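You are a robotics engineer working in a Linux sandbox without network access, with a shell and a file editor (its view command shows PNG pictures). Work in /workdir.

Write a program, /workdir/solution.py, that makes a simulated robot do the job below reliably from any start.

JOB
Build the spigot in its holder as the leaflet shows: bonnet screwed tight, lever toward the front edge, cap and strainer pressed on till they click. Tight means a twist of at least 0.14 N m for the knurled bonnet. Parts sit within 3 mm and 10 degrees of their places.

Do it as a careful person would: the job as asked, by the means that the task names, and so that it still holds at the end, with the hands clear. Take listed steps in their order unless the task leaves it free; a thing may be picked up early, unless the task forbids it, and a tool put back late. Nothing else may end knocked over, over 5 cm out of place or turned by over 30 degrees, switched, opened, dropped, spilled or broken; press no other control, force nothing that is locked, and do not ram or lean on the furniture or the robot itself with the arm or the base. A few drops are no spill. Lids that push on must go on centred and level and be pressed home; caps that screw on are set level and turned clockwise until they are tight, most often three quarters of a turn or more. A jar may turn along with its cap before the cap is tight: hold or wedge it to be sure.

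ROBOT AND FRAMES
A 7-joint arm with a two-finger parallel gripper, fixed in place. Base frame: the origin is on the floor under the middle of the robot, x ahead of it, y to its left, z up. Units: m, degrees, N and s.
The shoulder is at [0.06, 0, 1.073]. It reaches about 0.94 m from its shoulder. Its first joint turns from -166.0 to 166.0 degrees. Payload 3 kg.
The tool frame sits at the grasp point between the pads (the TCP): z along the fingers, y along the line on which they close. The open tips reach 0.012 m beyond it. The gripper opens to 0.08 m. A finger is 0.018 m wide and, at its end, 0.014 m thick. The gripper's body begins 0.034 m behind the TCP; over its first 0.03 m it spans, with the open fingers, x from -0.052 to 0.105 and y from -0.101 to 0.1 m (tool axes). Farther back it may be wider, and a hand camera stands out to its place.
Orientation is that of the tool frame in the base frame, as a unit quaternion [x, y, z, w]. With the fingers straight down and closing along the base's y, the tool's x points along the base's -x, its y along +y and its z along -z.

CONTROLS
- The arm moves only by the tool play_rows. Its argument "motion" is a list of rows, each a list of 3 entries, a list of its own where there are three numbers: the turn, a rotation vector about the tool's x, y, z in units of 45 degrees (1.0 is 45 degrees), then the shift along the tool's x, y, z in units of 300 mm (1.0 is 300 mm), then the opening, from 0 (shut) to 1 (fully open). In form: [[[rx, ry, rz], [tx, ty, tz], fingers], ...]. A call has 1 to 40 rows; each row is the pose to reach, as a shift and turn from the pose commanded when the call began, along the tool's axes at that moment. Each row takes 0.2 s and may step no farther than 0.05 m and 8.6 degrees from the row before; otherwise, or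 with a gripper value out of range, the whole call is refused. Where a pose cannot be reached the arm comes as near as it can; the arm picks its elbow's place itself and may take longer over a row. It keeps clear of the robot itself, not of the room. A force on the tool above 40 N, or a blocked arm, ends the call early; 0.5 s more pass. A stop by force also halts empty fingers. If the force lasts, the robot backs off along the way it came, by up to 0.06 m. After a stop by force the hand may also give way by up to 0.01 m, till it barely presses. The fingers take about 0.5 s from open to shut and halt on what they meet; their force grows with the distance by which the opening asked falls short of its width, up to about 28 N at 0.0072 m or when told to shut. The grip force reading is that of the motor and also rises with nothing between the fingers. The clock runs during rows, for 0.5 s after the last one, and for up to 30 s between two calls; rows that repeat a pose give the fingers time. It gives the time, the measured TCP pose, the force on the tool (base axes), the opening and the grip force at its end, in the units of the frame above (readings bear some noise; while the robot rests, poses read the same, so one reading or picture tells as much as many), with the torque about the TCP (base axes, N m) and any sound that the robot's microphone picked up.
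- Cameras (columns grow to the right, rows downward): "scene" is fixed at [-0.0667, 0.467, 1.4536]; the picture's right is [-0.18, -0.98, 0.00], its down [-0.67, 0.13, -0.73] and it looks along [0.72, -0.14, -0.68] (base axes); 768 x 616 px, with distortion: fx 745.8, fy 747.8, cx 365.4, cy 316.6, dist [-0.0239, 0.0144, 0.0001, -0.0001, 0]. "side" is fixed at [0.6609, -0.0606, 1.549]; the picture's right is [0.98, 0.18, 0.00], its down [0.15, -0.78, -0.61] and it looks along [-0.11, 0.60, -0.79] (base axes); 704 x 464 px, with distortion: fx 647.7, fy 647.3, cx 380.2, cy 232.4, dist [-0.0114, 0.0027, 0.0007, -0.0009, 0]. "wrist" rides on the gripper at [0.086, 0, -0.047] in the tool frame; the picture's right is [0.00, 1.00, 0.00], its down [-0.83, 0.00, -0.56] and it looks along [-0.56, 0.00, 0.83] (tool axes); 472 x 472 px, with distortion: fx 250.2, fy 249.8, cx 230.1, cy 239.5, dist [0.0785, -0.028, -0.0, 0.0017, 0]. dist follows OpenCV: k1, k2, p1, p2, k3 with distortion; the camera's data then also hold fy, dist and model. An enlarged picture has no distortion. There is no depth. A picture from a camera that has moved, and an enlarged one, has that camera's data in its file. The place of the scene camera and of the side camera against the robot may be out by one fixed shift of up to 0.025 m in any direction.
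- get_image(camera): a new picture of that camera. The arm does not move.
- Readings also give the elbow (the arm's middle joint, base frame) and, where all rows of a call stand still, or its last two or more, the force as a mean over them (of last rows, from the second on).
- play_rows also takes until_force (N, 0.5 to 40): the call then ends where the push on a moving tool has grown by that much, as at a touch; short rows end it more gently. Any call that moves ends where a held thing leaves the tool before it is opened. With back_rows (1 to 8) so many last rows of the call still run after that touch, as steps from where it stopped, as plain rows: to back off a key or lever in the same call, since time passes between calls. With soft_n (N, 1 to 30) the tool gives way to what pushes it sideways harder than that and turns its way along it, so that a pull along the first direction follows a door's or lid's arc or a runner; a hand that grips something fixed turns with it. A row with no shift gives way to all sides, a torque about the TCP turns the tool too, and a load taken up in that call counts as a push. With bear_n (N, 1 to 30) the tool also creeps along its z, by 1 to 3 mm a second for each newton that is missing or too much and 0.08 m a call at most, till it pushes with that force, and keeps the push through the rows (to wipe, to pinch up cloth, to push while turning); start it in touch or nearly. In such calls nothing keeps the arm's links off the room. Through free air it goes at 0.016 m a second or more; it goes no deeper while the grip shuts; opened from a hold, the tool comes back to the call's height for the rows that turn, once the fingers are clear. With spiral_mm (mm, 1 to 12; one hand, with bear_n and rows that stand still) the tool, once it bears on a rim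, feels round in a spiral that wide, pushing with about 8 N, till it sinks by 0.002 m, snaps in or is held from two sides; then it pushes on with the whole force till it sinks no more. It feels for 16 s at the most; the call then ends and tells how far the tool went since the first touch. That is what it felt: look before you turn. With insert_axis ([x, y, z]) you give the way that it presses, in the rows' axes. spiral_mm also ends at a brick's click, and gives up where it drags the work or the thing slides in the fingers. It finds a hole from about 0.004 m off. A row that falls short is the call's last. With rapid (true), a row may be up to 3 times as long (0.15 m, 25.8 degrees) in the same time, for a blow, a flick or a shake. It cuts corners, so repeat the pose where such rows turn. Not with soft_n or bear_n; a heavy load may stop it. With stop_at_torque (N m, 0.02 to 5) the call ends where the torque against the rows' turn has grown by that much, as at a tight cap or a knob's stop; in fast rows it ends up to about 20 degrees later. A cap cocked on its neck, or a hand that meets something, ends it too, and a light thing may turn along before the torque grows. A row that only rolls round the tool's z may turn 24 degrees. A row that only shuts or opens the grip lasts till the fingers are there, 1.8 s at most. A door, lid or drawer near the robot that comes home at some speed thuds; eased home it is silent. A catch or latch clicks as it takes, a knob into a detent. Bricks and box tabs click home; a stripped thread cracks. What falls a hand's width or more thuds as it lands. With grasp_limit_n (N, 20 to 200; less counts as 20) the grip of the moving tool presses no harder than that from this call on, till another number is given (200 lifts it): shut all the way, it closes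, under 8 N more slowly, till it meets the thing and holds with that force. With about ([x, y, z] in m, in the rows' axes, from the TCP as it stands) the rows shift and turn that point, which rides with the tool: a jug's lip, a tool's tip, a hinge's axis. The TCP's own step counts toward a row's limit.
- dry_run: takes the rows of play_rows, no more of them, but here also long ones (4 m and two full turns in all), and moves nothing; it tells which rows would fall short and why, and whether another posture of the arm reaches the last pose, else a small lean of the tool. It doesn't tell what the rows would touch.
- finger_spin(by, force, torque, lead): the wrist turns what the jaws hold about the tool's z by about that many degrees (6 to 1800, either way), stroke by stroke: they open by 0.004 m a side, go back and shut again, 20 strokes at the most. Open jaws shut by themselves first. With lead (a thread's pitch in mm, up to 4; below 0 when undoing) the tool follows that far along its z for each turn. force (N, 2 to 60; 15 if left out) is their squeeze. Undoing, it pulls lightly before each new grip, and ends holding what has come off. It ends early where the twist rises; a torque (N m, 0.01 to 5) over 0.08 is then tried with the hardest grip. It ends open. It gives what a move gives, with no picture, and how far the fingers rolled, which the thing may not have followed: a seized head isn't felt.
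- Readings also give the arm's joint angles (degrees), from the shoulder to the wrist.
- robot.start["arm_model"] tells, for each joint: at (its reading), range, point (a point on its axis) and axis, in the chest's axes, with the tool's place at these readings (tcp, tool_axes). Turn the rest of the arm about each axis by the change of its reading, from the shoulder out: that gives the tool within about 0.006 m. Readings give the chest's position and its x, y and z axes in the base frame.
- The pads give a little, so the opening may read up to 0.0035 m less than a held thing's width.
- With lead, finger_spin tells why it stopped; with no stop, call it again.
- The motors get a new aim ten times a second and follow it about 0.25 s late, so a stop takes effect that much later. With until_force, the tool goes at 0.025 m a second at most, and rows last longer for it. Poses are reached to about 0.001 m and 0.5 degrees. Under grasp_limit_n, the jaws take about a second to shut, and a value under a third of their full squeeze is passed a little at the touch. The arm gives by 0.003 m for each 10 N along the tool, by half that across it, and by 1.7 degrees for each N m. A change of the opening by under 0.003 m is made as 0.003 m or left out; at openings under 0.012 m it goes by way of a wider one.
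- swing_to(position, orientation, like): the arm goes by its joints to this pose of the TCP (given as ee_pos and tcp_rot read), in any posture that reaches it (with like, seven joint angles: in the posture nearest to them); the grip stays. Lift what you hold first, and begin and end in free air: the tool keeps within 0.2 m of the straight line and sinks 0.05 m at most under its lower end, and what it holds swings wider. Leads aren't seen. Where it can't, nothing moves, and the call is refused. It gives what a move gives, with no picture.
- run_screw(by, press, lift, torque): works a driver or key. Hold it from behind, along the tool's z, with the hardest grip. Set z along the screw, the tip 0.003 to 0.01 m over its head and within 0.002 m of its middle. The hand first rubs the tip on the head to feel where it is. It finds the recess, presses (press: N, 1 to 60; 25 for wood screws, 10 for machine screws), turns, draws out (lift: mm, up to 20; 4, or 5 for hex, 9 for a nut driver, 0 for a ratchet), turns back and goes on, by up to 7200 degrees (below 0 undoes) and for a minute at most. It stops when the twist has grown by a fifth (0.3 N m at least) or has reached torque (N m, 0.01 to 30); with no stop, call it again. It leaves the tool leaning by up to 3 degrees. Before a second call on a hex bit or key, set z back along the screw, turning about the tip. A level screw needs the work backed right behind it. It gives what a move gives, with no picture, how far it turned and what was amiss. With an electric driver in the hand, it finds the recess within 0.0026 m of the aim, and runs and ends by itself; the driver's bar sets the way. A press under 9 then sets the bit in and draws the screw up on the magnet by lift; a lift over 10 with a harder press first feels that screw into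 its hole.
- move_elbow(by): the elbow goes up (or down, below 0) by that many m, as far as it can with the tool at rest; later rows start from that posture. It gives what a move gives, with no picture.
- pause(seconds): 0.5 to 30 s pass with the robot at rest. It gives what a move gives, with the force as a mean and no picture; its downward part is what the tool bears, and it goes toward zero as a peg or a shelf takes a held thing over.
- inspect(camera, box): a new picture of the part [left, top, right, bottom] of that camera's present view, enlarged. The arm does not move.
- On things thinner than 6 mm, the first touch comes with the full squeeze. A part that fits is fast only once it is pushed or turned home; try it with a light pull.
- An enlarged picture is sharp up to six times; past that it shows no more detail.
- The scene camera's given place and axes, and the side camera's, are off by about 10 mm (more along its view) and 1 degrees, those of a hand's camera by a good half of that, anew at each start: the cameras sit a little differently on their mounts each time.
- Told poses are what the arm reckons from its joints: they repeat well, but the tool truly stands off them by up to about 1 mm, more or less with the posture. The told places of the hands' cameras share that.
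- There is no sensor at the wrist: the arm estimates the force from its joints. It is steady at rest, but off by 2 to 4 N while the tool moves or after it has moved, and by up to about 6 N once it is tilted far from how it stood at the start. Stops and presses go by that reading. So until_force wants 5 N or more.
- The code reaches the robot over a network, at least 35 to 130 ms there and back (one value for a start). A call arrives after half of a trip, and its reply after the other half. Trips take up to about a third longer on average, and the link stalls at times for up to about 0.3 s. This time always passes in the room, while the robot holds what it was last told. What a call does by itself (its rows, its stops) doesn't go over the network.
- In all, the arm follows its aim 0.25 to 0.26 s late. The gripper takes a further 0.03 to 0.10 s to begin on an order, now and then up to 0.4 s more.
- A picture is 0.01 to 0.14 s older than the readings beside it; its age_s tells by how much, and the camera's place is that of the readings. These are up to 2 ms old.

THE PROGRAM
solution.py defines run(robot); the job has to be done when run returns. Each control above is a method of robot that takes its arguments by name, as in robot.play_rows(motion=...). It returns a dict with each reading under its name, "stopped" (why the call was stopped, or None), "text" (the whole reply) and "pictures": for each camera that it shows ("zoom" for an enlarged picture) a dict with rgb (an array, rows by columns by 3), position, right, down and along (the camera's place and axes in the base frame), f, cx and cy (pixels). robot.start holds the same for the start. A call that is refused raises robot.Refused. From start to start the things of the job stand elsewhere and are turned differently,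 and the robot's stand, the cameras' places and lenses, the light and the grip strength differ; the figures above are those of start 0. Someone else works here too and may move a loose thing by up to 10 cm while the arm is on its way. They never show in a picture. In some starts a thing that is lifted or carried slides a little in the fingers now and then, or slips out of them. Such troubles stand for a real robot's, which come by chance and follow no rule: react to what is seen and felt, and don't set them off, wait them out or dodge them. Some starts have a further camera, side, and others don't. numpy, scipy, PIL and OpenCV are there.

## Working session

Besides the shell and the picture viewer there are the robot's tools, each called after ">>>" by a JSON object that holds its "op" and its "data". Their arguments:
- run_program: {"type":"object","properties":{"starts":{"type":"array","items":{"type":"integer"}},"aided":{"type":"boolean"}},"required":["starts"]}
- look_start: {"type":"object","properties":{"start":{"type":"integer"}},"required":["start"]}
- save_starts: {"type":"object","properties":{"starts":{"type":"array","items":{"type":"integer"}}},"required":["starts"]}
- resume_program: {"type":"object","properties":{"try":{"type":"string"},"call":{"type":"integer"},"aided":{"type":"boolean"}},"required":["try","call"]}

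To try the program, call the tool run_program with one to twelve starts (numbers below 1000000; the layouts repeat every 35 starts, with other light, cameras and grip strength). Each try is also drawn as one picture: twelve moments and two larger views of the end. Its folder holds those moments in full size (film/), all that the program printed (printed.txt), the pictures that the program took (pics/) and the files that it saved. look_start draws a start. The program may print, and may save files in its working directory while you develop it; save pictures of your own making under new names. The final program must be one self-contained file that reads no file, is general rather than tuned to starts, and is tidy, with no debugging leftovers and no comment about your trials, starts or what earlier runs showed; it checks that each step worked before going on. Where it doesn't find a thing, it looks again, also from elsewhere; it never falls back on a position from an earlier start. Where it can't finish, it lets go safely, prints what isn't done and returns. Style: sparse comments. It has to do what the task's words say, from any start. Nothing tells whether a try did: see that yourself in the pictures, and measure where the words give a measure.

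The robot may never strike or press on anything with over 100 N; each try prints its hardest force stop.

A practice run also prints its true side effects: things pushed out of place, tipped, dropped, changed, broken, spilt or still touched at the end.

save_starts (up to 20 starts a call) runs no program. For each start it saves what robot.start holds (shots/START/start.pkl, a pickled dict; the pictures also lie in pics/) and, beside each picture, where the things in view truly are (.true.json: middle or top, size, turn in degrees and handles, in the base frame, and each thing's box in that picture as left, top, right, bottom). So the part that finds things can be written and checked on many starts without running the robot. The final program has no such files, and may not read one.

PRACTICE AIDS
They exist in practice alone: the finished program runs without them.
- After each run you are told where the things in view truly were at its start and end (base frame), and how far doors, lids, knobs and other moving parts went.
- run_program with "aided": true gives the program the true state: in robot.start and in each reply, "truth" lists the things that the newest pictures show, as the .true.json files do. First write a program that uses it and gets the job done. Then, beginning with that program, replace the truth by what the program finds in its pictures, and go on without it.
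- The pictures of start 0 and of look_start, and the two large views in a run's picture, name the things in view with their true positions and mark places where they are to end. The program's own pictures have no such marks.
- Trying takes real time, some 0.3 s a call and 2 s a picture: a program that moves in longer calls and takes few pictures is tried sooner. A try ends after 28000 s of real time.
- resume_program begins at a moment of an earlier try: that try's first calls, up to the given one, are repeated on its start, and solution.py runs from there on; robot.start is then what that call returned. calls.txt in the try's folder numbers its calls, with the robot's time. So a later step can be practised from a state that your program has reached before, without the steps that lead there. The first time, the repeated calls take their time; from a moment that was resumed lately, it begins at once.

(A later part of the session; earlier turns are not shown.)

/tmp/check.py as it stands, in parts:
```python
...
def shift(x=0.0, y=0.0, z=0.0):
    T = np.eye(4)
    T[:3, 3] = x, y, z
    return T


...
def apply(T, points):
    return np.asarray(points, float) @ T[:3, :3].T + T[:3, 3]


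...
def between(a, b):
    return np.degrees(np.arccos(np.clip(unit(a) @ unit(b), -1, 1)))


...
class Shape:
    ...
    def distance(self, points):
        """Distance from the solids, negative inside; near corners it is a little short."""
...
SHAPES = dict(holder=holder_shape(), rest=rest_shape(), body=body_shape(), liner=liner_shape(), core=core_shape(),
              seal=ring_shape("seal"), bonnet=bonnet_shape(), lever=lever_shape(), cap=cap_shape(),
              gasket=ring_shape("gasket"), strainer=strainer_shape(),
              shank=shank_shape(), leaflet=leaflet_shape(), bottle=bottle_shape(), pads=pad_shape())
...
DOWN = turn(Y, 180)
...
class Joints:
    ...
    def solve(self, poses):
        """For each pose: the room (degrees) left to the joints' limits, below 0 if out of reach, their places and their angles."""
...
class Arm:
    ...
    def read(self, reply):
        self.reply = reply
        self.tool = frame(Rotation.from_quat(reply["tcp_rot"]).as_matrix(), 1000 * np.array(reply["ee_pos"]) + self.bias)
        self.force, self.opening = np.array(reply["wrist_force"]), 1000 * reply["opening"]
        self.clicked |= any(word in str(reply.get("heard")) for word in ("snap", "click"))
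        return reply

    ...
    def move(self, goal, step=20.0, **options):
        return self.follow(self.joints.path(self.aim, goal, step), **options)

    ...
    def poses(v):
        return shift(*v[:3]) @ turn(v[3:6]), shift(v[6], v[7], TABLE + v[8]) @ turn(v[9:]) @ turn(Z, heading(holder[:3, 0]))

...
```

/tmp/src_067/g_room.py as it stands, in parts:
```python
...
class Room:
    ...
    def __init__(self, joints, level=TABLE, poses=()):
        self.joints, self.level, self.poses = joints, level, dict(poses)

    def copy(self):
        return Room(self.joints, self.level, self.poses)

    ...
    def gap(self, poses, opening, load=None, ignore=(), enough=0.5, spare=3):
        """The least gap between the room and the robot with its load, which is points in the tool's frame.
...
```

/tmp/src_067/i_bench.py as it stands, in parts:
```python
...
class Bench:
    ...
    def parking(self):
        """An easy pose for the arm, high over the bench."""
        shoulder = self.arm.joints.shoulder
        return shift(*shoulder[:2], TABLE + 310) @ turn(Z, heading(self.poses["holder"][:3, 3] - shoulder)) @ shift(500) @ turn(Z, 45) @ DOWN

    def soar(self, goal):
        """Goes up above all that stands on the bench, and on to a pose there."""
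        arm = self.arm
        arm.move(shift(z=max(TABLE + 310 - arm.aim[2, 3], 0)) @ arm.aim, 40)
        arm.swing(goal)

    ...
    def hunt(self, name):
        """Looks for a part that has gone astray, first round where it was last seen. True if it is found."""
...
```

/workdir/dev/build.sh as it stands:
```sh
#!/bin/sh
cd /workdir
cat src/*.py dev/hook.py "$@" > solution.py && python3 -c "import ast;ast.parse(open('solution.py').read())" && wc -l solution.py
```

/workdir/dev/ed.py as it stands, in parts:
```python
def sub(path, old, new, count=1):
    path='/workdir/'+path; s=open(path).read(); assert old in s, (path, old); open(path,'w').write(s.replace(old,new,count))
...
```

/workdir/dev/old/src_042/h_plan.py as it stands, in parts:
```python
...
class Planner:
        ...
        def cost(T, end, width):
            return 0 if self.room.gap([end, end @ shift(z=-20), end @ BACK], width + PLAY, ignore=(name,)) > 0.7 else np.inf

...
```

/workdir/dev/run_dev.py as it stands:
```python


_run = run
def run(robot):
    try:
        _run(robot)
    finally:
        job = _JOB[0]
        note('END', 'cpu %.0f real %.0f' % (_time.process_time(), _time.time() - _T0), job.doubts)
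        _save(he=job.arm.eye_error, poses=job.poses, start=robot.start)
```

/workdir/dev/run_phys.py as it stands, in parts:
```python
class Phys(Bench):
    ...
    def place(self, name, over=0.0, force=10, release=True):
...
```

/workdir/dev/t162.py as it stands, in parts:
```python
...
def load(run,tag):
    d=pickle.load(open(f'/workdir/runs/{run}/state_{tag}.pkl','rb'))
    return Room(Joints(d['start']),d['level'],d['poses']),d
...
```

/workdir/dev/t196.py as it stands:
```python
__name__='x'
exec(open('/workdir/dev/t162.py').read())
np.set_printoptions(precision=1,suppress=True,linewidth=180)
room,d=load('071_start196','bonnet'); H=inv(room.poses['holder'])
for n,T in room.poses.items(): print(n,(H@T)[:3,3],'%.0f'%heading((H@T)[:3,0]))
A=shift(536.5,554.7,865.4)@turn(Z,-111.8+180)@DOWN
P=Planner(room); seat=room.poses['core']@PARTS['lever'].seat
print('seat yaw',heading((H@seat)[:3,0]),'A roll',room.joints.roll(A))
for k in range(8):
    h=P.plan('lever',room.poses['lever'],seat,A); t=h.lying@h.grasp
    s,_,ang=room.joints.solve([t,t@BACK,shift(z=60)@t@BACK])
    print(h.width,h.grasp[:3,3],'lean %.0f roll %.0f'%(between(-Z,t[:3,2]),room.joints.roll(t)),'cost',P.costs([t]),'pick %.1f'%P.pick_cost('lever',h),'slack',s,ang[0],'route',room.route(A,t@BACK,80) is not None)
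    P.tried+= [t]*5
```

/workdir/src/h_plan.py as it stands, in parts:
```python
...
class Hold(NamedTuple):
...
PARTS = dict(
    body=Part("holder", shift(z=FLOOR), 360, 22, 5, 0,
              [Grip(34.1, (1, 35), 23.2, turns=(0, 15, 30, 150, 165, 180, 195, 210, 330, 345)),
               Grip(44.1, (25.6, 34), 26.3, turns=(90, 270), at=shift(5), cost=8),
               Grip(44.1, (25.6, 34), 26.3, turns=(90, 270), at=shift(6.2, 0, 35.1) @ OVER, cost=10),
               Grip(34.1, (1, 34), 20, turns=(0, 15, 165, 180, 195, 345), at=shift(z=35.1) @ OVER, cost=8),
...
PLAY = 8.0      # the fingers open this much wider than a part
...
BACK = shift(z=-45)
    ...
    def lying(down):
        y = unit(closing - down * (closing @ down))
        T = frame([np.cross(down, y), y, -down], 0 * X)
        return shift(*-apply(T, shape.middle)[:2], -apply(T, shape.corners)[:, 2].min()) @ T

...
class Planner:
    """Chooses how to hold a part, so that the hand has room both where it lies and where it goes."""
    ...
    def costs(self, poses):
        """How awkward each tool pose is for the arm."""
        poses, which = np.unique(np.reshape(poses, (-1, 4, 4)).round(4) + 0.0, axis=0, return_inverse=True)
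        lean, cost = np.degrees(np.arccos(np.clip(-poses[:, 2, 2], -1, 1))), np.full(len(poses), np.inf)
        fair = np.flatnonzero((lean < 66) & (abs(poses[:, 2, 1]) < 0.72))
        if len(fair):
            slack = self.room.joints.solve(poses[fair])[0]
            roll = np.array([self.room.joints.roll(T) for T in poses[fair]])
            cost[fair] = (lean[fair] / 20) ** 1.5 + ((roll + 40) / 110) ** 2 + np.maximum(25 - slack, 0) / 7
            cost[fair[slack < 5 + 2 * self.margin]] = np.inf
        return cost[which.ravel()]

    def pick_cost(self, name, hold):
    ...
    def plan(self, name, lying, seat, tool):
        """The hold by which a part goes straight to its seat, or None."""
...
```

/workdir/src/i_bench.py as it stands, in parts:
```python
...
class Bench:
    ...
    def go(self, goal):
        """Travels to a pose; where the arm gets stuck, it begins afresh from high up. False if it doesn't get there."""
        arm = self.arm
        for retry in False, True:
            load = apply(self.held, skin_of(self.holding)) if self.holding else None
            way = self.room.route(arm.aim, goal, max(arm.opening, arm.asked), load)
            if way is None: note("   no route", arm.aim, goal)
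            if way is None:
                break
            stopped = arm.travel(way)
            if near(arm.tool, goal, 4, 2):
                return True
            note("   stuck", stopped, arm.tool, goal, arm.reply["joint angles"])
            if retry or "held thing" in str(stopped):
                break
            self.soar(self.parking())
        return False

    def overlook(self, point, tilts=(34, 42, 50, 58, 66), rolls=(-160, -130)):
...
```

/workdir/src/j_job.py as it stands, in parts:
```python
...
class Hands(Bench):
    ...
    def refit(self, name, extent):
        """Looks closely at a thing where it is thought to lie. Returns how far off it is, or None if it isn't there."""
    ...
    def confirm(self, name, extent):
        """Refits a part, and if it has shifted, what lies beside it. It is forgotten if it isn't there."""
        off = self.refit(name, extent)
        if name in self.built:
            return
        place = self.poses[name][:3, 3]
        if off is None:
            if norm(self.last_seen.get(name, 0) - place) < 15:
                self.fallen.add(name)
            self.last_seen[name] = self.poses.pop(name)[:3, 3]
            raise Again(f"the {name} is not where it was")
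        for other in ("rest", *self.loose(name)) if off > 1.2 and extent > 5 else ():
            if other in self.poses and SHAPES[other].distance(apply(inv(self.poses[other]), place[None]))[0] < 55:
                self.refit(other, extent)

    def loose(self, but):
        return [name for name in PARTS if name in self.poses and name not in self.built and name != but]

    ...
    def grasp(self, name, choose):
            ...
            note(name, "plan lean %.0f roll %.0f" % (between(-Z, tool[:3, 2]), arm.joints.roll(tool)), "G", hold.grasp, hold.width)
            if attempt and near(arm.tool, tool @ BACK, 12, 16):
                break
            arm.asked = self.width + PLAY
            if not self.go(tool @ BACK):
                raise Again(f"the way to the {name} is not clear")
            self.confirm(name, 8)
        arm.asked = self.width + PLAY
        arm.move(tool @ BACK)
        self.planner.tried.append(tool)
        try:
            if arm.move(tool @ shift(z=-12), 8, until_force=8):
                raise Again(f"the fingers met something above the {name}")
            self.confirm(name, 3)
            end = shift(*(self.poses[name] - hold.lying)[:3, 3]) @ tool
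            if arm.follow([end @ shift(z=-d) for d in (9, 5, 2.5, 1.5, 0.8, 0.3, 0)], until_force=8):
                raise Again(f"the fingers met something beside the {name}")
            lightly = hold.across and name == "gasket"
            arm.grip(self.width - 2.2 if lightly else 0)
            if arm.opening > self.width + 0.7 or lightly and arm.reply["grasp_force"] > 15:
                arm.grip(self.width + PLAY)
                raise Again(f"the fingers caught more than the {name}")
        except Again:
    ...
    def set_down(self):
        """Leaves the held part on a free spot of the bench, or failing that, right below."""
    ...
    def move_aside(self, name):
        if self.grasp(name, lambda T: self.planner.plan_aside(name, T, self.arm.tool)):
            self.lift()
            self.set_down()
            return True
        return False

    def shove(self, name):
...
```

```bash
cd /workdir && grep -c -E "met something|caught more|is not clear|no route|stuck" runs/0{6,7}*/notes.txt | grep -v ":0" ; grep -h -o -E "AGAIN the (fingers|way).*|no route|   stuck" runs/0{6,7}*/notes.txt | sort | uniq -c
python3 - <<'E'
exec(open('dev/ed.py').read())
sub('src/g_room.py','''        self.joints, self.level, self.poses = joints, level, dict(poses)
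''','''        self.joints, self.level, self.poses = joints, level, dict(poses)
        self.balked = []    # tool poses that the arm failed to get to
''')
sub('src/i_bench.py','''            if retry or "held thing" in str(stopped):
                break
            self.soar(self.parking())
        return False
''','''            if "held thing" in str(stopped):
                return False
            if not retry:
                self.soar(self.parking())
        self.room.balked.append(goal)
        return False
''')
sub('src/h_plan.py','''        return cost[which.ravel()]
''','''        for T in self.room.balked:
            cost += 6 * ((norm((poses - T)[:, :3, 3], axis=1) < 80) & (norm((poses - T)[:, :3, :3], axis=(1, 2)) < 0.55))
        return cost[which.ravel()]
''')
sub('src/j_job.py','''        for other in ("rest", *self.loose(name)) if off > 1.2 and extent > 5 else ():
            if other in self.poses and SHAPES[other].distance(apply(inv(self.poses[other]), place[None]))[0] < 55:
                self.refit(other, extent)

''','''        for other in self.within(55, place, ["rest", *self.loose(name)]) if off > 1.2 and extent > 5 else ():
            self.refit(other, extent)

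    def trace(self, name):
        """Makes sure where a loose part lies, since it may have rolled."""
        if self.refit(name, 16) is None:
            self.last_seen[name] = self.poses.pop(name)[:3, 3]
            self.hunt(name)

    def within(self, reach, point, names):
        return [name for name in names if name in self.poses and SHAPES[name].distance(apply(inv(self.poses[name]), point[None]))[0] < reach]

''')
sub('src/j_job.py','''            arm.move(tool @ BACK)
            raise
''','''            arm.move(tool @ BACK)
            if name in self.poses:
                self.room.balked.append(tool)
                for other in self.within(self.width / 2 + 45, tool[:3, 3], self.loose(name)):
                    self.trace(other)
            raise
''')
sub('src/j_job.py','''            self.set_down()
            return True
''','''            self.set_down()
            self.trace(name)
            return True
''')
E
cat > dev/t_m2.py <<'E'
__name__='x'
exec(open('/workdir/dev/t162.py').read())
tool=shift(600,0,1000)@DOWN
for a in sys.argv[1:]:
    run,name=a.split(':'); room,d=load(run,'survey'); fut=room.copy()
    for o,part in PARTS.items():
        seat=fut.poses[part.base]@part.seat
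        if o==name: break
        fut.poses[o]=seat
    out=[]
    for m in (0,0.5,1,1.5,2,2.5):
        h=Planner(fut,m).plan(name,fut.poses[name],seat,tool)
        if not h: break
        t=h.lying@h.grasp; way=[t@shift(z=-k) for k in (0,12,25,45)]
        out.append('%.1f: %.0f/%.0f/%.1f/%.1f'%(m,between(-Z,t[:3,2]),fut.joints.solve([t])[0][0],fut.gap(way,h.width+PLAY,ignore=(name,'bench','rest')),fut.gap([t,shift(z=20)@t],h.width-5,ignore=(name,'bench'))))
    print(a,'lean/slack/beside/shut',*out,flush=True)
E
(OMP_NUM_THREADS=1 python3 dev/t_m2.py 070_start162:gasket 071_start162:gasket 071_start197:gasket 066_start91:seal 071_start196:seal 067_start109:strainer 071_start179:strainer > /tmp/m0.txt 2>&1 &) ; OMP_NUM_THREADS=1 python3 dev/t_m2.py 067_start136:gasket 071_start171:gasket 067_start136:strainer 071_start171:strainer 071_start206:strainer 070_start162:strainer 071_start162:strainer 071_start197:strainer 066_start85:core; sleep 20; cat /tmp/m0.txt
```

```text
runs/060_start39/notes.txt:1
runs/060_start52/notes.txt:1
runs/060_start55/notes.txt:1
runs/060_start57/notes.txt:1
runs/060_start65/notes.txt:1
runs/066_start102/notes.txt:1
runs/066_start83/notes.txt:1
runs/066_start88/notes.txt:2
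runs/067_start136/notes.txt:1
runs/067_start138/notes.txt:1
runs/071_start162/notes.txt:14
runs/071_start171/notes.txt:1
runs/071_start196/notes.txt:26
runs/071_start206/notes.txt:1
     12    stuck
     11 AGAIN the fingers met something above the lever
      1 AGAIN the fingers met something beside the lever
      1 AGAIN the fingers met something beside the seal
     12 AGAIN the way to the lever is not clear
     12 no route
067_start136:gasket lean/slack/beside/shut 0.0: 18/13/5.2/1.3 0.5: 18/13/5.2/1.3 1.0: 18/13/5.2/1.3 1.5: 18/13/5.2/1.3 2.0: 18/13/5.2/1.3
071_start171:gasket lean/slack/beside/shut 0.0: 18/15/5.1/1.3 0.5: 18/15/5.1/1.3 1.0: 18/15/5.1/1.3 1.5: 18/15/5.1/1.3 2.0: 18/15/5.1/1.3
067_start136:strainer lean/slack/beside/shut 0.0: 14/15/1.4/1.4 0.5: 14/15/1.4/1.4
071_start171:strainer lean/slack/beside/shut 0.0: 14/17/1.5/1.5 0.5: 14/17/1.5/1.5
071_start206:strainer lean/slack/beside/shut
070_start162:strainer lean/slack/beside/shut 0.0: 1/7/5.6/3.6
071_start162:strainer lean/slack/beside/shut 0.0: 1/8/5.5/3.7 0.5: 1/8/5.5/3.7
071_start197:strainer lean/slack/beside/shut
066_start85:core lean/slack/beside/shut 0.0: 0/38/1.9/1.7 0.5: 0/38/1.9/1.7 1.0: 0/38/1.9/1.7 1.5: 4/34/2.3/1.6 2.0: 10/25/2.8/1.5
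070_start162:gasket lean/slack/beside/shut 0.0: 20/10/1.9/1.8 0.5: 20/10/1.9/1.8 1.0: 20/10/1.9/1.8
071_start162:gasket lean/slack/beside/shut 0.0: 20/10/1.8/1.8 0.5: 20/10/1.8/1.8 1.0: 20/10/1.8/1.8
071_start197:gasket lean/slack/beside/shut 0.0: 20/13/1.6/1.6 0.5: 20/13/1.6/1.6 1.0: 20/9/4.0/1.4 1.5: 20/9/4.0/1.4 2.0: 20/9/4.0/1.4 2.5: 20/9/4.0/1.4
066_start91:seal lean/slack/beside/shut 0.0: 15/12/2.5/2.3 0.5: 15/12/2.5/2.3 1.0: 15/12/2.5/2.3 1.5: 15/12/2.5/2.3
071_start196:seal lean/slack/beside/shut 0.0: 15/13/2.5/2.2 0.5: 15/13/2.5/2.2 1.0: 15/13/2.5/2.2 1.5: 15/13/2.5/2.2
067_start109:strainer lean/slack/beside/shut 0.0: 3/10/16.0/3.3 0.5: 3/10/16.0/3.3 1.0: 3/10/16.0/3.3 1.5: 3/10/16.0/3.3 2.0: 3/10/16.0/3.3
071_start179:strainer lean/slack/beside/shut 0.0: 3/9/16.3/3.3 0.5: 3/9/16.3/3.3 1.0: 3/9/16.3/3.3 1.5: 3/9/16.3/3.3
```

```bash
cd /workdir && dev/build.sh dev/run_dev.py && sed -i 's/P.tried+= \[t\]\*5/room.balked.append(t@BACK)/; s/range(8)/range(3)/' dev/t196.py && OMP_NUM_THREADS=1 python3 dev/t196.py | tail -3
```

```text
2327 solution.py
19.9 [ 0.   0.9 15.5] lean 15 roll 135 cost [5.9] pick 0.0 slack [6.1 5.  1.1] [ 38.5  43.9   2.2 107.7  26.8  19.2 112.9] route False
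19.9 [ 0.   0.9 15.5] lean 15 roll 135 cost [11.9] pick 0.0 slack [6.1 5.  1.1] [ 38.5  43.9   2.2 107.7  26.8  19.2 112.9] route False
61.9 [  1.1 -21.1  20.8] lean 29 roll 43 cost [2.3] pick 5.4 slack [39.9 35.1 36.4] [35.6 59.   1.2 71.9 19.7 71.8 34. ] route True
```

>>> {"op": "run_program", "data": {"starts": [162,196,231,232,164,165,166,167,168,169,170,172]}}

```text
start 162: the program ran to its end; ended at 767 s after 464 calls; force stops 0; side effects: none; picture: runs/072_start162/film.png
truly, at the start (base frame, m): spigot body middle [0.677, 0.01, 0.758], turned -94.0 degrees; valve liner middle [0.777, -0.299, 0.755], turned 63.0 degrees; valve core middle [0.769, -0.156, 0.773], turned 14.0 degrees; stem seal middle [0.933, -0.057, 0.755], turned -52.0 degrees; spigot lever middle [0.667, -0.114, 0.746], turned -138.0 degrees; shank gasket middle [0.889, -0.09, 0.762], turned -142.0 degrees; knurled bonnet middle [0.753, 0.105, 0.75], turned -64.0 degrees; stem cap middle [0.721, -0.213, 0.748], turned -57.0 degrees; mesh strainer middle [0.847, -0.129, 0.757], turned 114.0 degrees; gift bottle middle [0.486, 0.1, 0.812], turned -70.0 degrees; gift bottle middle [0.547, 0.161, 0.812], turned -45.0 degrees; carrying handle middle [0.34, 0.192, 0.761], turned 45.0 degrees; handle rest middle [0.339, 0.191, 0.749], turned -45.0 degrees; gift bottle middle [0.607, 0.221, 0.812], turned -20.0 degrees; carrier base middle [0.424, 0.276, 0.746], turned -45.0 degrees; handle knob middle [0.456, 0.392, 0.75], turned -45.0 degrees
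truly, at the end (base frame, m): spigot body middle [0.77, -0.055, 0.792], turned -45.0 degrees; valve liner middle [0.77, -0.054, 0.793], turned 45.0 degrees; valve core middle [0.769, -0.055, 0.811], turned 131.0 degrees; stem seal middle [0.77, -0.055, 0.811], turned -110.0 degrees; spigot lever middle [0.753, -0.068, 0.828], turned -50.0 degrees; shank gasket middle [0.791, -0.076, 0.792], turned 45.0 degrees; knurled bonnet middle [0.77, -0.055, 0.812], turned -59.0 degrees; stem cap middle [0.769, -0.055, 0.843], turned -41.0 degrees; mesh strainer middle [0.817, -0.102, 0.792], turned -135.0 degrees; gift bottle middle [0.486, 0.1, 0.812], turned -70.0 degrees; gift bottle middle [0.547, 0.161, 0.812], turned -45.0 degrees; gift bottle middle [0.607, 0.221, 0.812], turned -20.0 degrees; carrying handle middle [0.34, 0.192, 0.761], turned 45.0 degrees; handle rest middle [0.339, 0.191, 0.749], turned -45.0 degrees
The spigot is built.

start 196: the program ran to its end; ended at 865 s after 497 calls; force stops 0; side effects: none; picture: runs/072_start196/film.png
truly, at the start (base frame, m): spigot body middle [0.326, 0.498, 0.758], turned 124.0 degrees; valve liner middle [0.706, 0.582, 0.755], turned -26.0 degrees; valve core middle [0.518, 0.417, 0.773], turned 151.0 degrees; stem seal middle [0.601, 0.632, 0.755], turned 20.0 degrees; spigot lever middle [0.561, 0.443, 0.746], turned 172.0 degrees; shank gasket middle [0.62, 0.581, 0.762], turned -70.0 degrees; knurled bonnet middle [0.437, 0.594, 0.75], turned -67.0 degrees; stem cap middle [0.613, 0.46, 0.748], turned 26.0 degrees; mesh strainer middle [0.644, 0.529, 0.757], turned -173.0 degrees; gift bottle middle [0.223, 0.465, 0.812], turned -25.0 degrees
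truly, at the end (base frame, m): spigot body middle [0.535, 0.556, 0.792], turned -2.0 degrees; valve liner middle [0.534, 0.556, 0.793], turned -91.0 degrees; valve core middle [0.534, 0.556, 0.811], turned 179.0 degrees; stem seal middle [0.534, 0.555, 0.811], turned 153.0 degrees; spigot lever middle [0.534, 0.534, 0.828], turned -1.0 degrees; shank gasket middle [0.564, 0.554, 0.792], turned 88.0 degrees; knurled bonnet middle [0.534, 0.556, 0.812], turned -99.0 degrees; stem cap middle [0.534, 0.556, 0.843], turned 29.0 degrees; mesh strainer middle [0.601, 0.554, 0.792], turned -93.0 degrees; gift bottle middle [0.223, 0.465, 0.812], turned -25.0 degrees; gift bottle middle [0.223, 0.55, 0.812], turned 0.0 degrees; gift bottle middle [0.223, 0.635, 0.812], turned 25.0 degrees; carrying handle middle [0.055, 0.426, 0.761], turned 90.0 degrees; parts rest middle [0.62, 0.58, 0.748], turned 20.0 degrees
The spigot is built.

start 231: the program ran to its end; ended at 1150 s after 587 calls; force stops 0; side effects: none; picture: runs/072_start231/film.png
truly, at the start (base frame, m): spigot body middle [0.326, 0.498, 0.758], turned 124.0 degrees; valve liner middle [0.706, 0.582, 0.755], turned -26.0 degrees; valve core middle [0.518, 0.417, 0.773], turned 151.0 degrees; stem seal middle [0.601, 0.632, 0.755], turned 20.0 degrees; spigot lever middle [0.561, 0.443, 0.746], turned 172.0 degrees; shank gasket middle [0.62, 0.581, 0.762], turned -70.0 degrees; knurled bonnet middle [0.437, 0.594, 0.75], turned -67.0 degrees; stem cap middle [0.613, 0.46, 0.748], turned 26.0 degrees; mesh strainer middle [0.644, 0.529, 0.757], turned -173.0 degrees; gift bottle middle [0.223, 0.465, 0.812], turned -25.0 degrees; gift bottle middle [0.223, 0.55, 0.812],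 turned 0.0 degrees; gift bottle middle [0.223, 0.635, 0.812], turned 25.0 degrees; carrying handle middle [0.055, 0.426, 0.761], turned 90.0 degrees; handle rest middle [0.055, 0.425, 0.749], turned 0.0 degrees; carrier base middle [0.055, 0.545, 0.746], turned 0.0 degrees; handle knob middle [-0.005, 0.65, 0.75], turned 0.0 degrees
truly, at the end (base frame, m): spigot body middle [0.536, 0.555, 0.792], turned 0.0 degrees; valve liner middle [0.535, 0.555, 0.793], turned -90.0 degrees; valve core middle [0.535, 0.555, 0.811], turned 179.0 degrees; stem seal middle [0.535, 0.555, 0.811], turned -109.0 degrees; spigot lever middle [0.535, 0.534, 0.828], turned -1.0 degrees; shank gasket middle [0.565, 0.554, 0.792], turned -90.0 degrees; knurled bonnet middle [0.535, 0.555, 0.812], turned -99.0 degrees; stem cap middle [0.535, 0.555, 0.843], turned 21.0 degrees; mesh strainer middle [0.602, 0.554, 0.792], turned -94.0 degrees; gift bottle middle [0.223, 0.465, 0.812], turned -25.0 degrees; gift bottle middle [0.223, 0.55, 0.812], turned 0.0 degrees; gift bottle middle [0.223, 0.635, 0.812], turned 25.0 degrees; carrying handle middle [0.055, 0.426, 0.761], turned 90.0 degrees; parts rest middle [0.62, 0.581, 0.748], turned 20.0 degrees
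The spigot is built.

start 232: the program ran to its end; ended at 776 s after 479 calls; force stops 0; side effects: none; picture: runs/072_start232/film.png
truly, at the start (base frame, m): spigot body middle [0.677, 0.01, 0.758], turned -94.0 degrees; valve liner middle [0.777, -0.299, 0.755], turned 63.0 degrees; valve core middle [0.769, -0.156, 0.773], turned 14.0 degrees; stem seal middle [0.933, -0.057, 0.755], turned -52.0 degrees; spigot lever middle [0.667, -0.114, 0.746], turned -138.0 degrees; shank gasket middle [0.889, -0.09, 0.762], turned -142.0 degrees; knurled bonnet middle [0.753, 0.105, 0.75], turned -64.0 degrees; stem cap middle [0.721, -0.213, 0.748], turned -57.0 degrees; mesh strainer middle [0.847, -0.129, 0.757], turned 114.0 degrees
truly, at the end (base frame, m): spigot body middle [0.769, -0.055, 0.792], turned -45.0 degrees; valve liner middle [0.769, -0.055, 0.793], turned 47.0 degrees; valve core middle [0.769, -0.055, 0.811], turned -42.0 degrees; stem seal middle [0.769, -0.055, 0.811], turned -155.0 degrees; spigot lever middle [0.755, -0.071, 0.829], turned -42.0 degrees; shank gasket middle [0.791, -0.076, 0.792], turned 45.0 degrees; knurled bonnet middle [0.769, -0.055, 0.812], turned -75.0 degrees; stem cap middle [0.769, -0.055, 0.843], turned -49.0 degrees; mesh strainer middle [0.817, -0.102, 0.792], turned -135.0 degrees; gift bottle middle [0.486, 0.1, 0.812], turned -70.0 degrees; gift bottle middle [0.547, 0.161, 0.812], turned -45.0 degrees; gift bottle middle [0.607, 0.221, 0.812], turned -20.0 degrees; carrying handle middle [0.34, 0.192, 0.761], turned 45.0 degrees; handle rest middle [0.339, 0.191, 0.749], turned -45.0 degrees
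The spigot is built.

start 164: the program ran to its end; ended at 1079 s after 561 calls; force stops 0; side effects: none; picture: runs/072_start164/film.png
truly, at the start (base frame, m): spigot body middle [0.219, 0.372, 0.758], turned -16.0 degrees; valve liner middle [0.14, 0.649, 0.755], turned -122.0 degrees; valve core middle [0.328, 0.459, 0.773], turned 16.0 degrees; stem seal middle [0.408, 0.648, 0.755], turned 23.0 degrees; spigot lever middle [0.351, 0.409, 0.746], turned 97.0 degrees; shank gasket middle [0.43, 0.597, 0.762], turned -67.0 degrees; knurled bonnet middle [0.289, 0.662, 0.75], turned 115.0 degrees; stem cap middle [0.46, 0.411, 0.748], turned -179.0 degrees; mesh strainer middle [0.457, 0.546, 0.757], turned -170.0 degrees; gift bottle middle [-0.027, 0.465, 0.812], turned -25.0 degrees; gift bottle middle [-0.027, 0.55, 0.812], turned 0.0 degrees; gift bottle middle [-0.027, 0.635, 0.812], turned 25.0 degrees; carrying handle middle [-0.195, 0.426, 0.761], turned 90.0 degrees; handle rest middle [-0.195, 0.425, 0.749], turned 0.0 degrees; carrier base middle [-0.195, 0.545, 0.746], turned 0.0 degrees
truly, at the end (base frame, m): spigot body middle [0.283, 0.554, 0.792], turned 0.0 degrees; valve liner middle [0.284, 0.554, 0.793], turned 180.0 degrees; valve core middle [0.283, 0.554, 0.811], turned 3.0 degrees; stem seal middle [0.283, 0.554, 0.811], turned 46.0 degrees; spigot lever middle [0.285, 0.533, 0.828], turned 3.0 degrees; shank gasket middle [0.313, 0.554, 0.792], turned 90.0 degrees; knurled bonnet middle [0.283, 0.554, 0.812], turned 88.0 degrees; stem cap middle [0.283, 0.554, 0.843], turned -159.0 degrees; mesh strainer middle [0.35, 0.554, 0.792], turned 91.0 degrees; gift bottle middle [-0.027, 0.465, 0.812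], turned -25.0 degrees; parts rest middle [0.43, 0.596, 0.748], turned 23.0 degrees; gift bottle middle [-0.027, 0.55, 0.812], turned 0.0 degrees; gift bottle middle [-0.027, 0.635, 0.812], turned 25.0 degrees
The spigot is built.

start 165: the program ran to its end; ended at 738 s after 465 calls; force stops 0; side effects: none; picture: runs/072_start165/film.png
truly, at the start (base frame, m): spigot body middle [0.225, 0.475, 0.758], turned 119.0 degrees; valve liner middle [0.373, 0.415, 0.755], turned -114.0 degrees; valve core middle [0.324, 0.458, 0.773], turned -101.0 degrees; stem seal middle [0.546, 0.725, 0.755], turned 18.0 degrees; spigot lever middle [0.486, 0.462, 0.746], turned 78.0 degrees; shank gasket middle [0.563, 0.672, 0.762], turned -72.0 degrees; knurled bonnet middle [0.308, 0.659, 0.75], turned 35.0 degrees; stem cap middle [0.592, 0.483, 0.748], turned -6.0 degrees; mesh strainer middle [0.584, 0.619, 0.757], turned -176.0 degrees
truly, at the end (base frame, m): spigot body middle [0.433, 0.605, 0.792], turned 0.0 degrees; valve liner middle [0.433, 0.605, 0.793], turned -90.0 degrees; valve core middle [0.433, 0.605, 0.811], turned -178.0 degrees; stem seal middle [0.433, 0.605, 0.811], turned 112.0 degrees; spigot lever middle [0.434, 0.584, 0.829], turned 2.0 degrees; shank gasket middle [0.463, 0.605, 0.792], turned 90.0 degrees; knurled bonnet middle [0.433, 0.605, 0.812], turned 25.0 degrees; stem cap middle [0.433, 0.605, 0.843], turned 20.0 degrees; mesh strainer middle [0.5, 0.605, 0.792], turned -90.0 degrees; gift bottle middle [0.123, 0.515, 0.812], turned -25.0 degrees; gift bottle middle [0.123, 0.6, 0.812], turned 0.0 degrees; gift bottle middle [0.123, 0.685, 0.812], turned 25.0 degrees
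The spigot is built.

start 166: the program ran to its end; ended at 1266 s after 677 calls; force stops 0; side effects: none; picture: runs/072_start166/film.png
truly, at the start (base frame, m): spigot body middle [0.591, 0.467, 0.758], turned -171.0 degrees; valve liner middle [0.315, 0.413, 0.755], turned -72.0 degrees; valve core middle [0.731, 0.363, 0.773], turned 142.0 degrees; stem seal middle [0.657, 0.316, 0.755], turned -56.0 degrees; spigot lever middle [0.467, 0.298, 0.746], turned -3.0 degrees; shank gasket middle [0.611, 0.286, 0.762], turned -146.0 degrees; knurled bonnet middle [0.488, 0.567, 0.75], turned -68.0 degrees; stem cap middle [0.557, 0.176, 0.748], turned -31.0 degrees; mesh strainer middle [0.566, 0.251, 0.757], turned 110.0 degrees; parts rest middle [0.61, 0.286, 0.748], turned -56.0 degrees; gift bottle middle [0.239, 0.56, 0.812], turned -70.0 degrees
truly, at the end (base frame, m): spigot body middle [0.522, 0.405, 0.792], turned -45.0 degrees; valve liner middle [0.522, 0.404, 0.793], turned -136.0 degrees; valve core middle [0.522, 0.405, 0.811], turned 132.0 degrees; stem seal middle [0.522, 0.404, 0.811], turned -78.0 degrees; spigot lever middle [0.506, 0.391, 0.829], turned -48.0 degrees; shank gasket middle [0.543, 0.383, 0.792], turned -135.0 degrees; knurled bonnet middle [0.522, 0.405, 0.812], turned -77.0 degrees; stem cap middle [0.522, 0.405, 0.843], turned 12.0 degrees; mesh strainer middle [0.569, 0.357, 0.792], turned -135.0 degrees; parts rest middle [0.61, 0.286, 0.748], turned -56.0 degrees; gift bottle middle [0.239, 0.56, 0.812], turned -70.0 degrees; gift bottle middle [0.299, 0.62, 0.812], turned -45.0 degrees; gift bottle middle [0.359, 0.68, 0.812], turned -20.0 degrees
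The spigot is built.

start 167: the program ran to its end; ended at 601 s after 413 calls; force stops 0; side effects: none; picture: runs/072_start167/film.png
truly, at the start (base frame, m): spigot body middle [0.671, 0.307, 0.758], turned -68.0 degrees; valve liner middle [0.419, 0.094, 0.755], turned 109.0 degrees; valve core middle [0.369, 0.334, 0.773], turned -107.0 degrees; stem seal middle [0.663, 0.169, 0.755], turned -35.0 degrees; spigot lever middle [0.541, 0.167, 0.746], turned 32.0 degrees; shank gasket middle [0.632, 0.124, 0.762], turned -125.0 degrees; knurled bonnet middle [0.455, 0.328, 0.75], turned 60.0 degrees; stem cap middle [0.516, 0.067, 0.748], turned -61.0 degrees; mesh strainer middle [0.602, 0.075, 0.757], turned 131.0 degrees; gift bottle middle [0.239, 0.419, 0.812], turned -70.0 degrees; gift bottle middle [0.299, 0.479, 0.812], turned -45.0 degrees; gift bottle middle [0.359, 0.539, 0.812], turned -20.0 degrees; carrying handle middle [0.093, 0.51, 0.761], turned 45.0 degrees; carrier base middle [0.177, 0.594, 0.746], turned -45.0 degrees; handle rest middle [0.092, 0.509, 0.749], turned -45.0 degrees
truly, at the end (base frame, m): spigot body middle [0.523, 0.263, 0.792], turned -46.0 degrees; valve liner middle [0.523, 0.263, 0.793], turned 134.0 degrees; valve core middle [0.523, 0.263, 0.811], turned 137.0 degrees; stem seal middle [0.523, 0.263, 0.811], turned -93.0 degrees; spigot lever middle [0.508, 0.248, 0.829], turned -43.0 degrees; shank gasket middle [0.543, 0.241, 0.792], turned -136.0 degrees; knurled bonnet middle [0.523, 0.263, 0.812], turned 24.0 degrees; stem cap middle [0.523, 0.263, 0.843], turned -22.0 degrees; mesh strainer middle [0.569, 0.214, 0.792], turned -137.0 degrees; parts rest middle [0.631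, 0.123, 0.748], turned -35.0 degrees; gift bottle middle [0.299, 0.479, 0.812], turned -45.0 degrees; gift bottle middle [0.239, 0.419, 0.812], turned -70.0 degrees; gift bottle middle [0.359, 0.539, 0.812], turned -20.0 degrees; spigot leaflet middle [0.721, 0.538, 0.873], turned -48.0 degrees
The spigot is built.

start 168: the program ran to its end; ended at 714 s after 443 calls; force stops 0; side effects: none; picture: runs/072_start168/film.png
truly, at the start (base frame, m): spigot body middle [0.33, 0.473, 0.758], turned -119.0 degrees; valve liner middle [0.476, 0.64, 0.755], turned -100.0 degrees; valve core middle [0.309, 0.367, 0.773], turned -86.0 degrees; stem seal middle [0.644, 0.612, 0.755], turned -5.0 degrees; spigot lever middle [0.579, 0.396, 0.746], turned 147.0 degrees; shank gasket middle [0.639, 0.557, 0.762], turned -95.0 degrees; knurled bonnet middle [0.434, 0.525, 0.75], turned 36.0 degrees; stem cap middle [0.644, 0.282, 0.748], turned 171.0 degrees; mesh strainer middle [0.639, 0.5, 0.757], turned 162.0 degrees; gift bottle middle [0.173, 0.45, 0.812], turned 0.0 degrees; gift bottle middle [0.173, 0.365, 0.812], turned -25.0 degrees; gift bottle middle [0.173, 0.535, 0.812], turned 25.0 degrees; spigot leaflet middle [0.493, 0.774, 0.873], turned 2.0 degrees; parts rest middle [0.639, 0.556, 0.748], turned -5.0 degrees
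truly, at the end (base frame, m): spigot body middle [0.485, 0.455, 0.792], turned 0.0 degrees; valve liner middle [0.485, 0.455, 0.793], turned -90.0 degrees; valve core middle [0.485, 0.455, 0.811], turned 0.0 degrees; stem seal middle [0.485, 0.455, 0.811], turned 128.0 degrees; spigot lever middle [0.484, 0.434, 0.828], turned 0.0 degrees; shank gasket middle [0.515, 0.455, 0.792], turned -90.0 degrees; knurled bonnet middle [0.485, 0.455, 0.812], turned 36.0 degrees; stem cap middle [0.485, 0.455, 0.843], turned -174.0 degrees; mesh strainer middle [0.552, 0.455, 0.792], turned 90.0 degrees; gift bottle middle [0.173, 0.365, 0.812], turned -25.0 degrees; gift bottle middle [0.173, 0.45, 0.812], turned 0.0 degrees; gift bottle middle [0.173, 0.535, 0.812], turned 25.0 degrees; parts rest middle [0.639, 0.557, 0.748], turned -5.0 degrees
The spigot is built.

start 169: the program ran to its end; ended at 669 s after 417 calls; force stops 0; side effects: none; picture: runs/072_start169/film.png
truly, at the start (base frame, m): spigot body middle [0.248, 0.427, 0.758], turned -84.0 degrees; valve liner middle [0.404, 0.643, 0.755], turned 153.0 degrees; valve core middle [0.332, 0.613, 0.773], turned -148.0 degrees; stem seal middle [0.543, 0.657, 0.755], turned 2.0 degrees; spigot lever middle [0.397, 0.443, 0.746], turned -151.0 degrees; shank gasket middle [0.544, 0.602, 0.762], turned -88.0 degrees; knurled bonnet middle [0.274, 0.522, 0.75], turned -62.0 degrees; stem cap middle [0.504, 0.417, 0.748], turned -49.0 degrees; mesh strainer middle [0.55, 0.545, 0.757], turned 168.0 degrees
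truly, at the end (base frame, m): spigot body middle [0.433, 0.555, 0.792], turned 1.0 degrees; valve liner middle [0.433, 0.555, 0.793], turned -180.0 degrees; valve core middle [0.433, 0.555, 0.811], turned 0.0 degrees; stem seal middle [0.434, 0.555, 0.811], turned 97.0 degrees; spigot lever middle [0.434, 0.534, 0.828], turned 0.0 degrees; shank gasket middle [0.463, 0.555, 0.791], turned -90.0 degrees; knurled bonnet middle [0.433, 0.555, 0.812], turned -69.0 degrees; stem cap middle [0.433, 0.555, 0.843], turned -43.0 degrees; mesh strainer middle [0.5, 0.556, 0.792], turned -90.0 degrees; gift bottle middle [0.123, 0.465, 0.812], turned -25.0 degrees; gift bottle middle [0.123, 0.55, 0.812], turned 0.0 degrees; gift bottle middle [0.123, 0.635, 0.812], turned 25.0 degrees; parts rest middle [0.544, 0.601, 0.748], turned 2.0 degrees
The spigot is built.

start 170: the program ran to its end; ended at 708 s after 437 calls; force stops 0; side effects: none; picture: runs/072_start170/film.png
truly, at the start (base frame, m): spigot body middle [0.431, 0.364, 0.758], turned 165.0 degrees; valve liner middle [0.698, 0.271, 0.755], turned 91.0 degrees; valve core middle [0.59, 0.564, 0.773], turned 87.0 degrees; stem seal middle [0.699, 0.503, 0.755], turned -10.0 degrees; spigot lever middle [0.579, 0.329, 0.746], turned -128.0 degrees; shank gasket middle [0.69, 0.449, 0.762], turned -100.0 degrees; knurled bonnet middle [0.43, 0.47, 0.75], turned -30.0 degrees; stem cap middle [0.652, 0.308, 0.748], turned -171.0 degrees; mesh strainer middle [0.685, 0.392, 0.757], turned 157.0 degrees; gift bottle middle [0.223, 0.365, 0.812], turned -25.0 degrees; gift bottle middle [0.223, 0.45, 0.812], turned 0.0 degrees
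truly, at the end (base frame, m): spigot body middle [0.533, 0.454, 0.792], turned 0.0 degrees; valve liner middle [0.533, 0.454, 0.793], turned -180.0 degrees; valve core middle [0.533, 0.454, 0.811], turned -178.0 degrees; stem seal middle [0.533, 0.454, 0.811], turned 95.0 degrees; spigot lever middle [0.534, 0.433, 0.828], turned 2.0 degrees; shank gasket middle [0.563, 0.454, 0.791], turned -90.0 degrees; knurled bonnet middle [0.533, 0.454, 0.812], turned -52.0 degrees; stem cap middle [0.533, 0.454, 0.843], turned -161.0 degrees; mesh strainer middle [0.6, 0.455, 0.792], turned 91.0 degrees; gift bottle middle [0.223, 0.365, 0.812], turned -25.0 degrees; gift bottle middle [0.223, 0.45, 0.812], turned 0.0 degrees; gift bottle middle [0.223, 0.535, 0.812], turned 25.0 degrees; parts rest middle [0.689, 0.448, 0.748], turned -10.0 degrees
The spigot is built.

start 172: the program ran to its end; ended at 983 s after 513 calls; force stops 0; side effects: none; picture: runs/072_start172/film.png
truly, at the start (base frame, m): spigot body middle [0.371, 0.58, 0.758], turned 73.0 degrees; valve liner middle [0.68, 0.428, 0.755], turned 153.0 degrees; valve core middle [0.253, 0.536, 0.773], turned -176.0 degrees; stem seal middle [0.633, 0.659, 0.755], turned 2.0 degrees; spigot lever middle [0.565, 0.552, 0.746], turned 12.0 degrees; shank gasket middle [0.636, 0.604, 0.762], turned -88.0 degrees; knurled bonnet middle [0.474, 0.723, 0.75], turned 164.0 degrees; stem cap middle [0.5, 0.456, 0.748], turned -17.0 degrees; mesh strainer middle [0.643, 0.547, 0.757], turned 169.0 degrees
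truly, at the end (base frame, m): spigot body middle [0.484, 0.604, 0.792], turned 0.0 degrees; valve liner middle [0.484, 0.604, 0.793], turned 180.0 degrees; valve core middle [0.484, 0.604, 0.811], turned 179.0 degrees; stem seal middle [0.483, 0.604, 0.811], turned -8.0 degrees; spigot lever middle [0.483, 0.583, 0.828], turned -1.0 degrees; shank gasket middle [0.514, 0.604, 0.792], turned -90.0 degrees; knurled bonnet middle [0.484, 0.604, 0.812], turned 39.0 degrees; stem cap middle [0.484, 0.604, 0.843], turned -15.0 degrees; mesh strainer middle [0.551, 0.604, 0.792], turned 90.0 degrees; gift bottle middle [0.173, 0.515, 0.812], turned -25.0 degrees; gift bottle middle [0.173, 0.6, 0.812], turned 0.0 degrees; gift bottle middle [0.173, 0.685, 0.812], turned 25.0 degrees; carrying handle middle [0.005, 0.476, 0.761], turned 90.0 degrees
The spigot is built.
```

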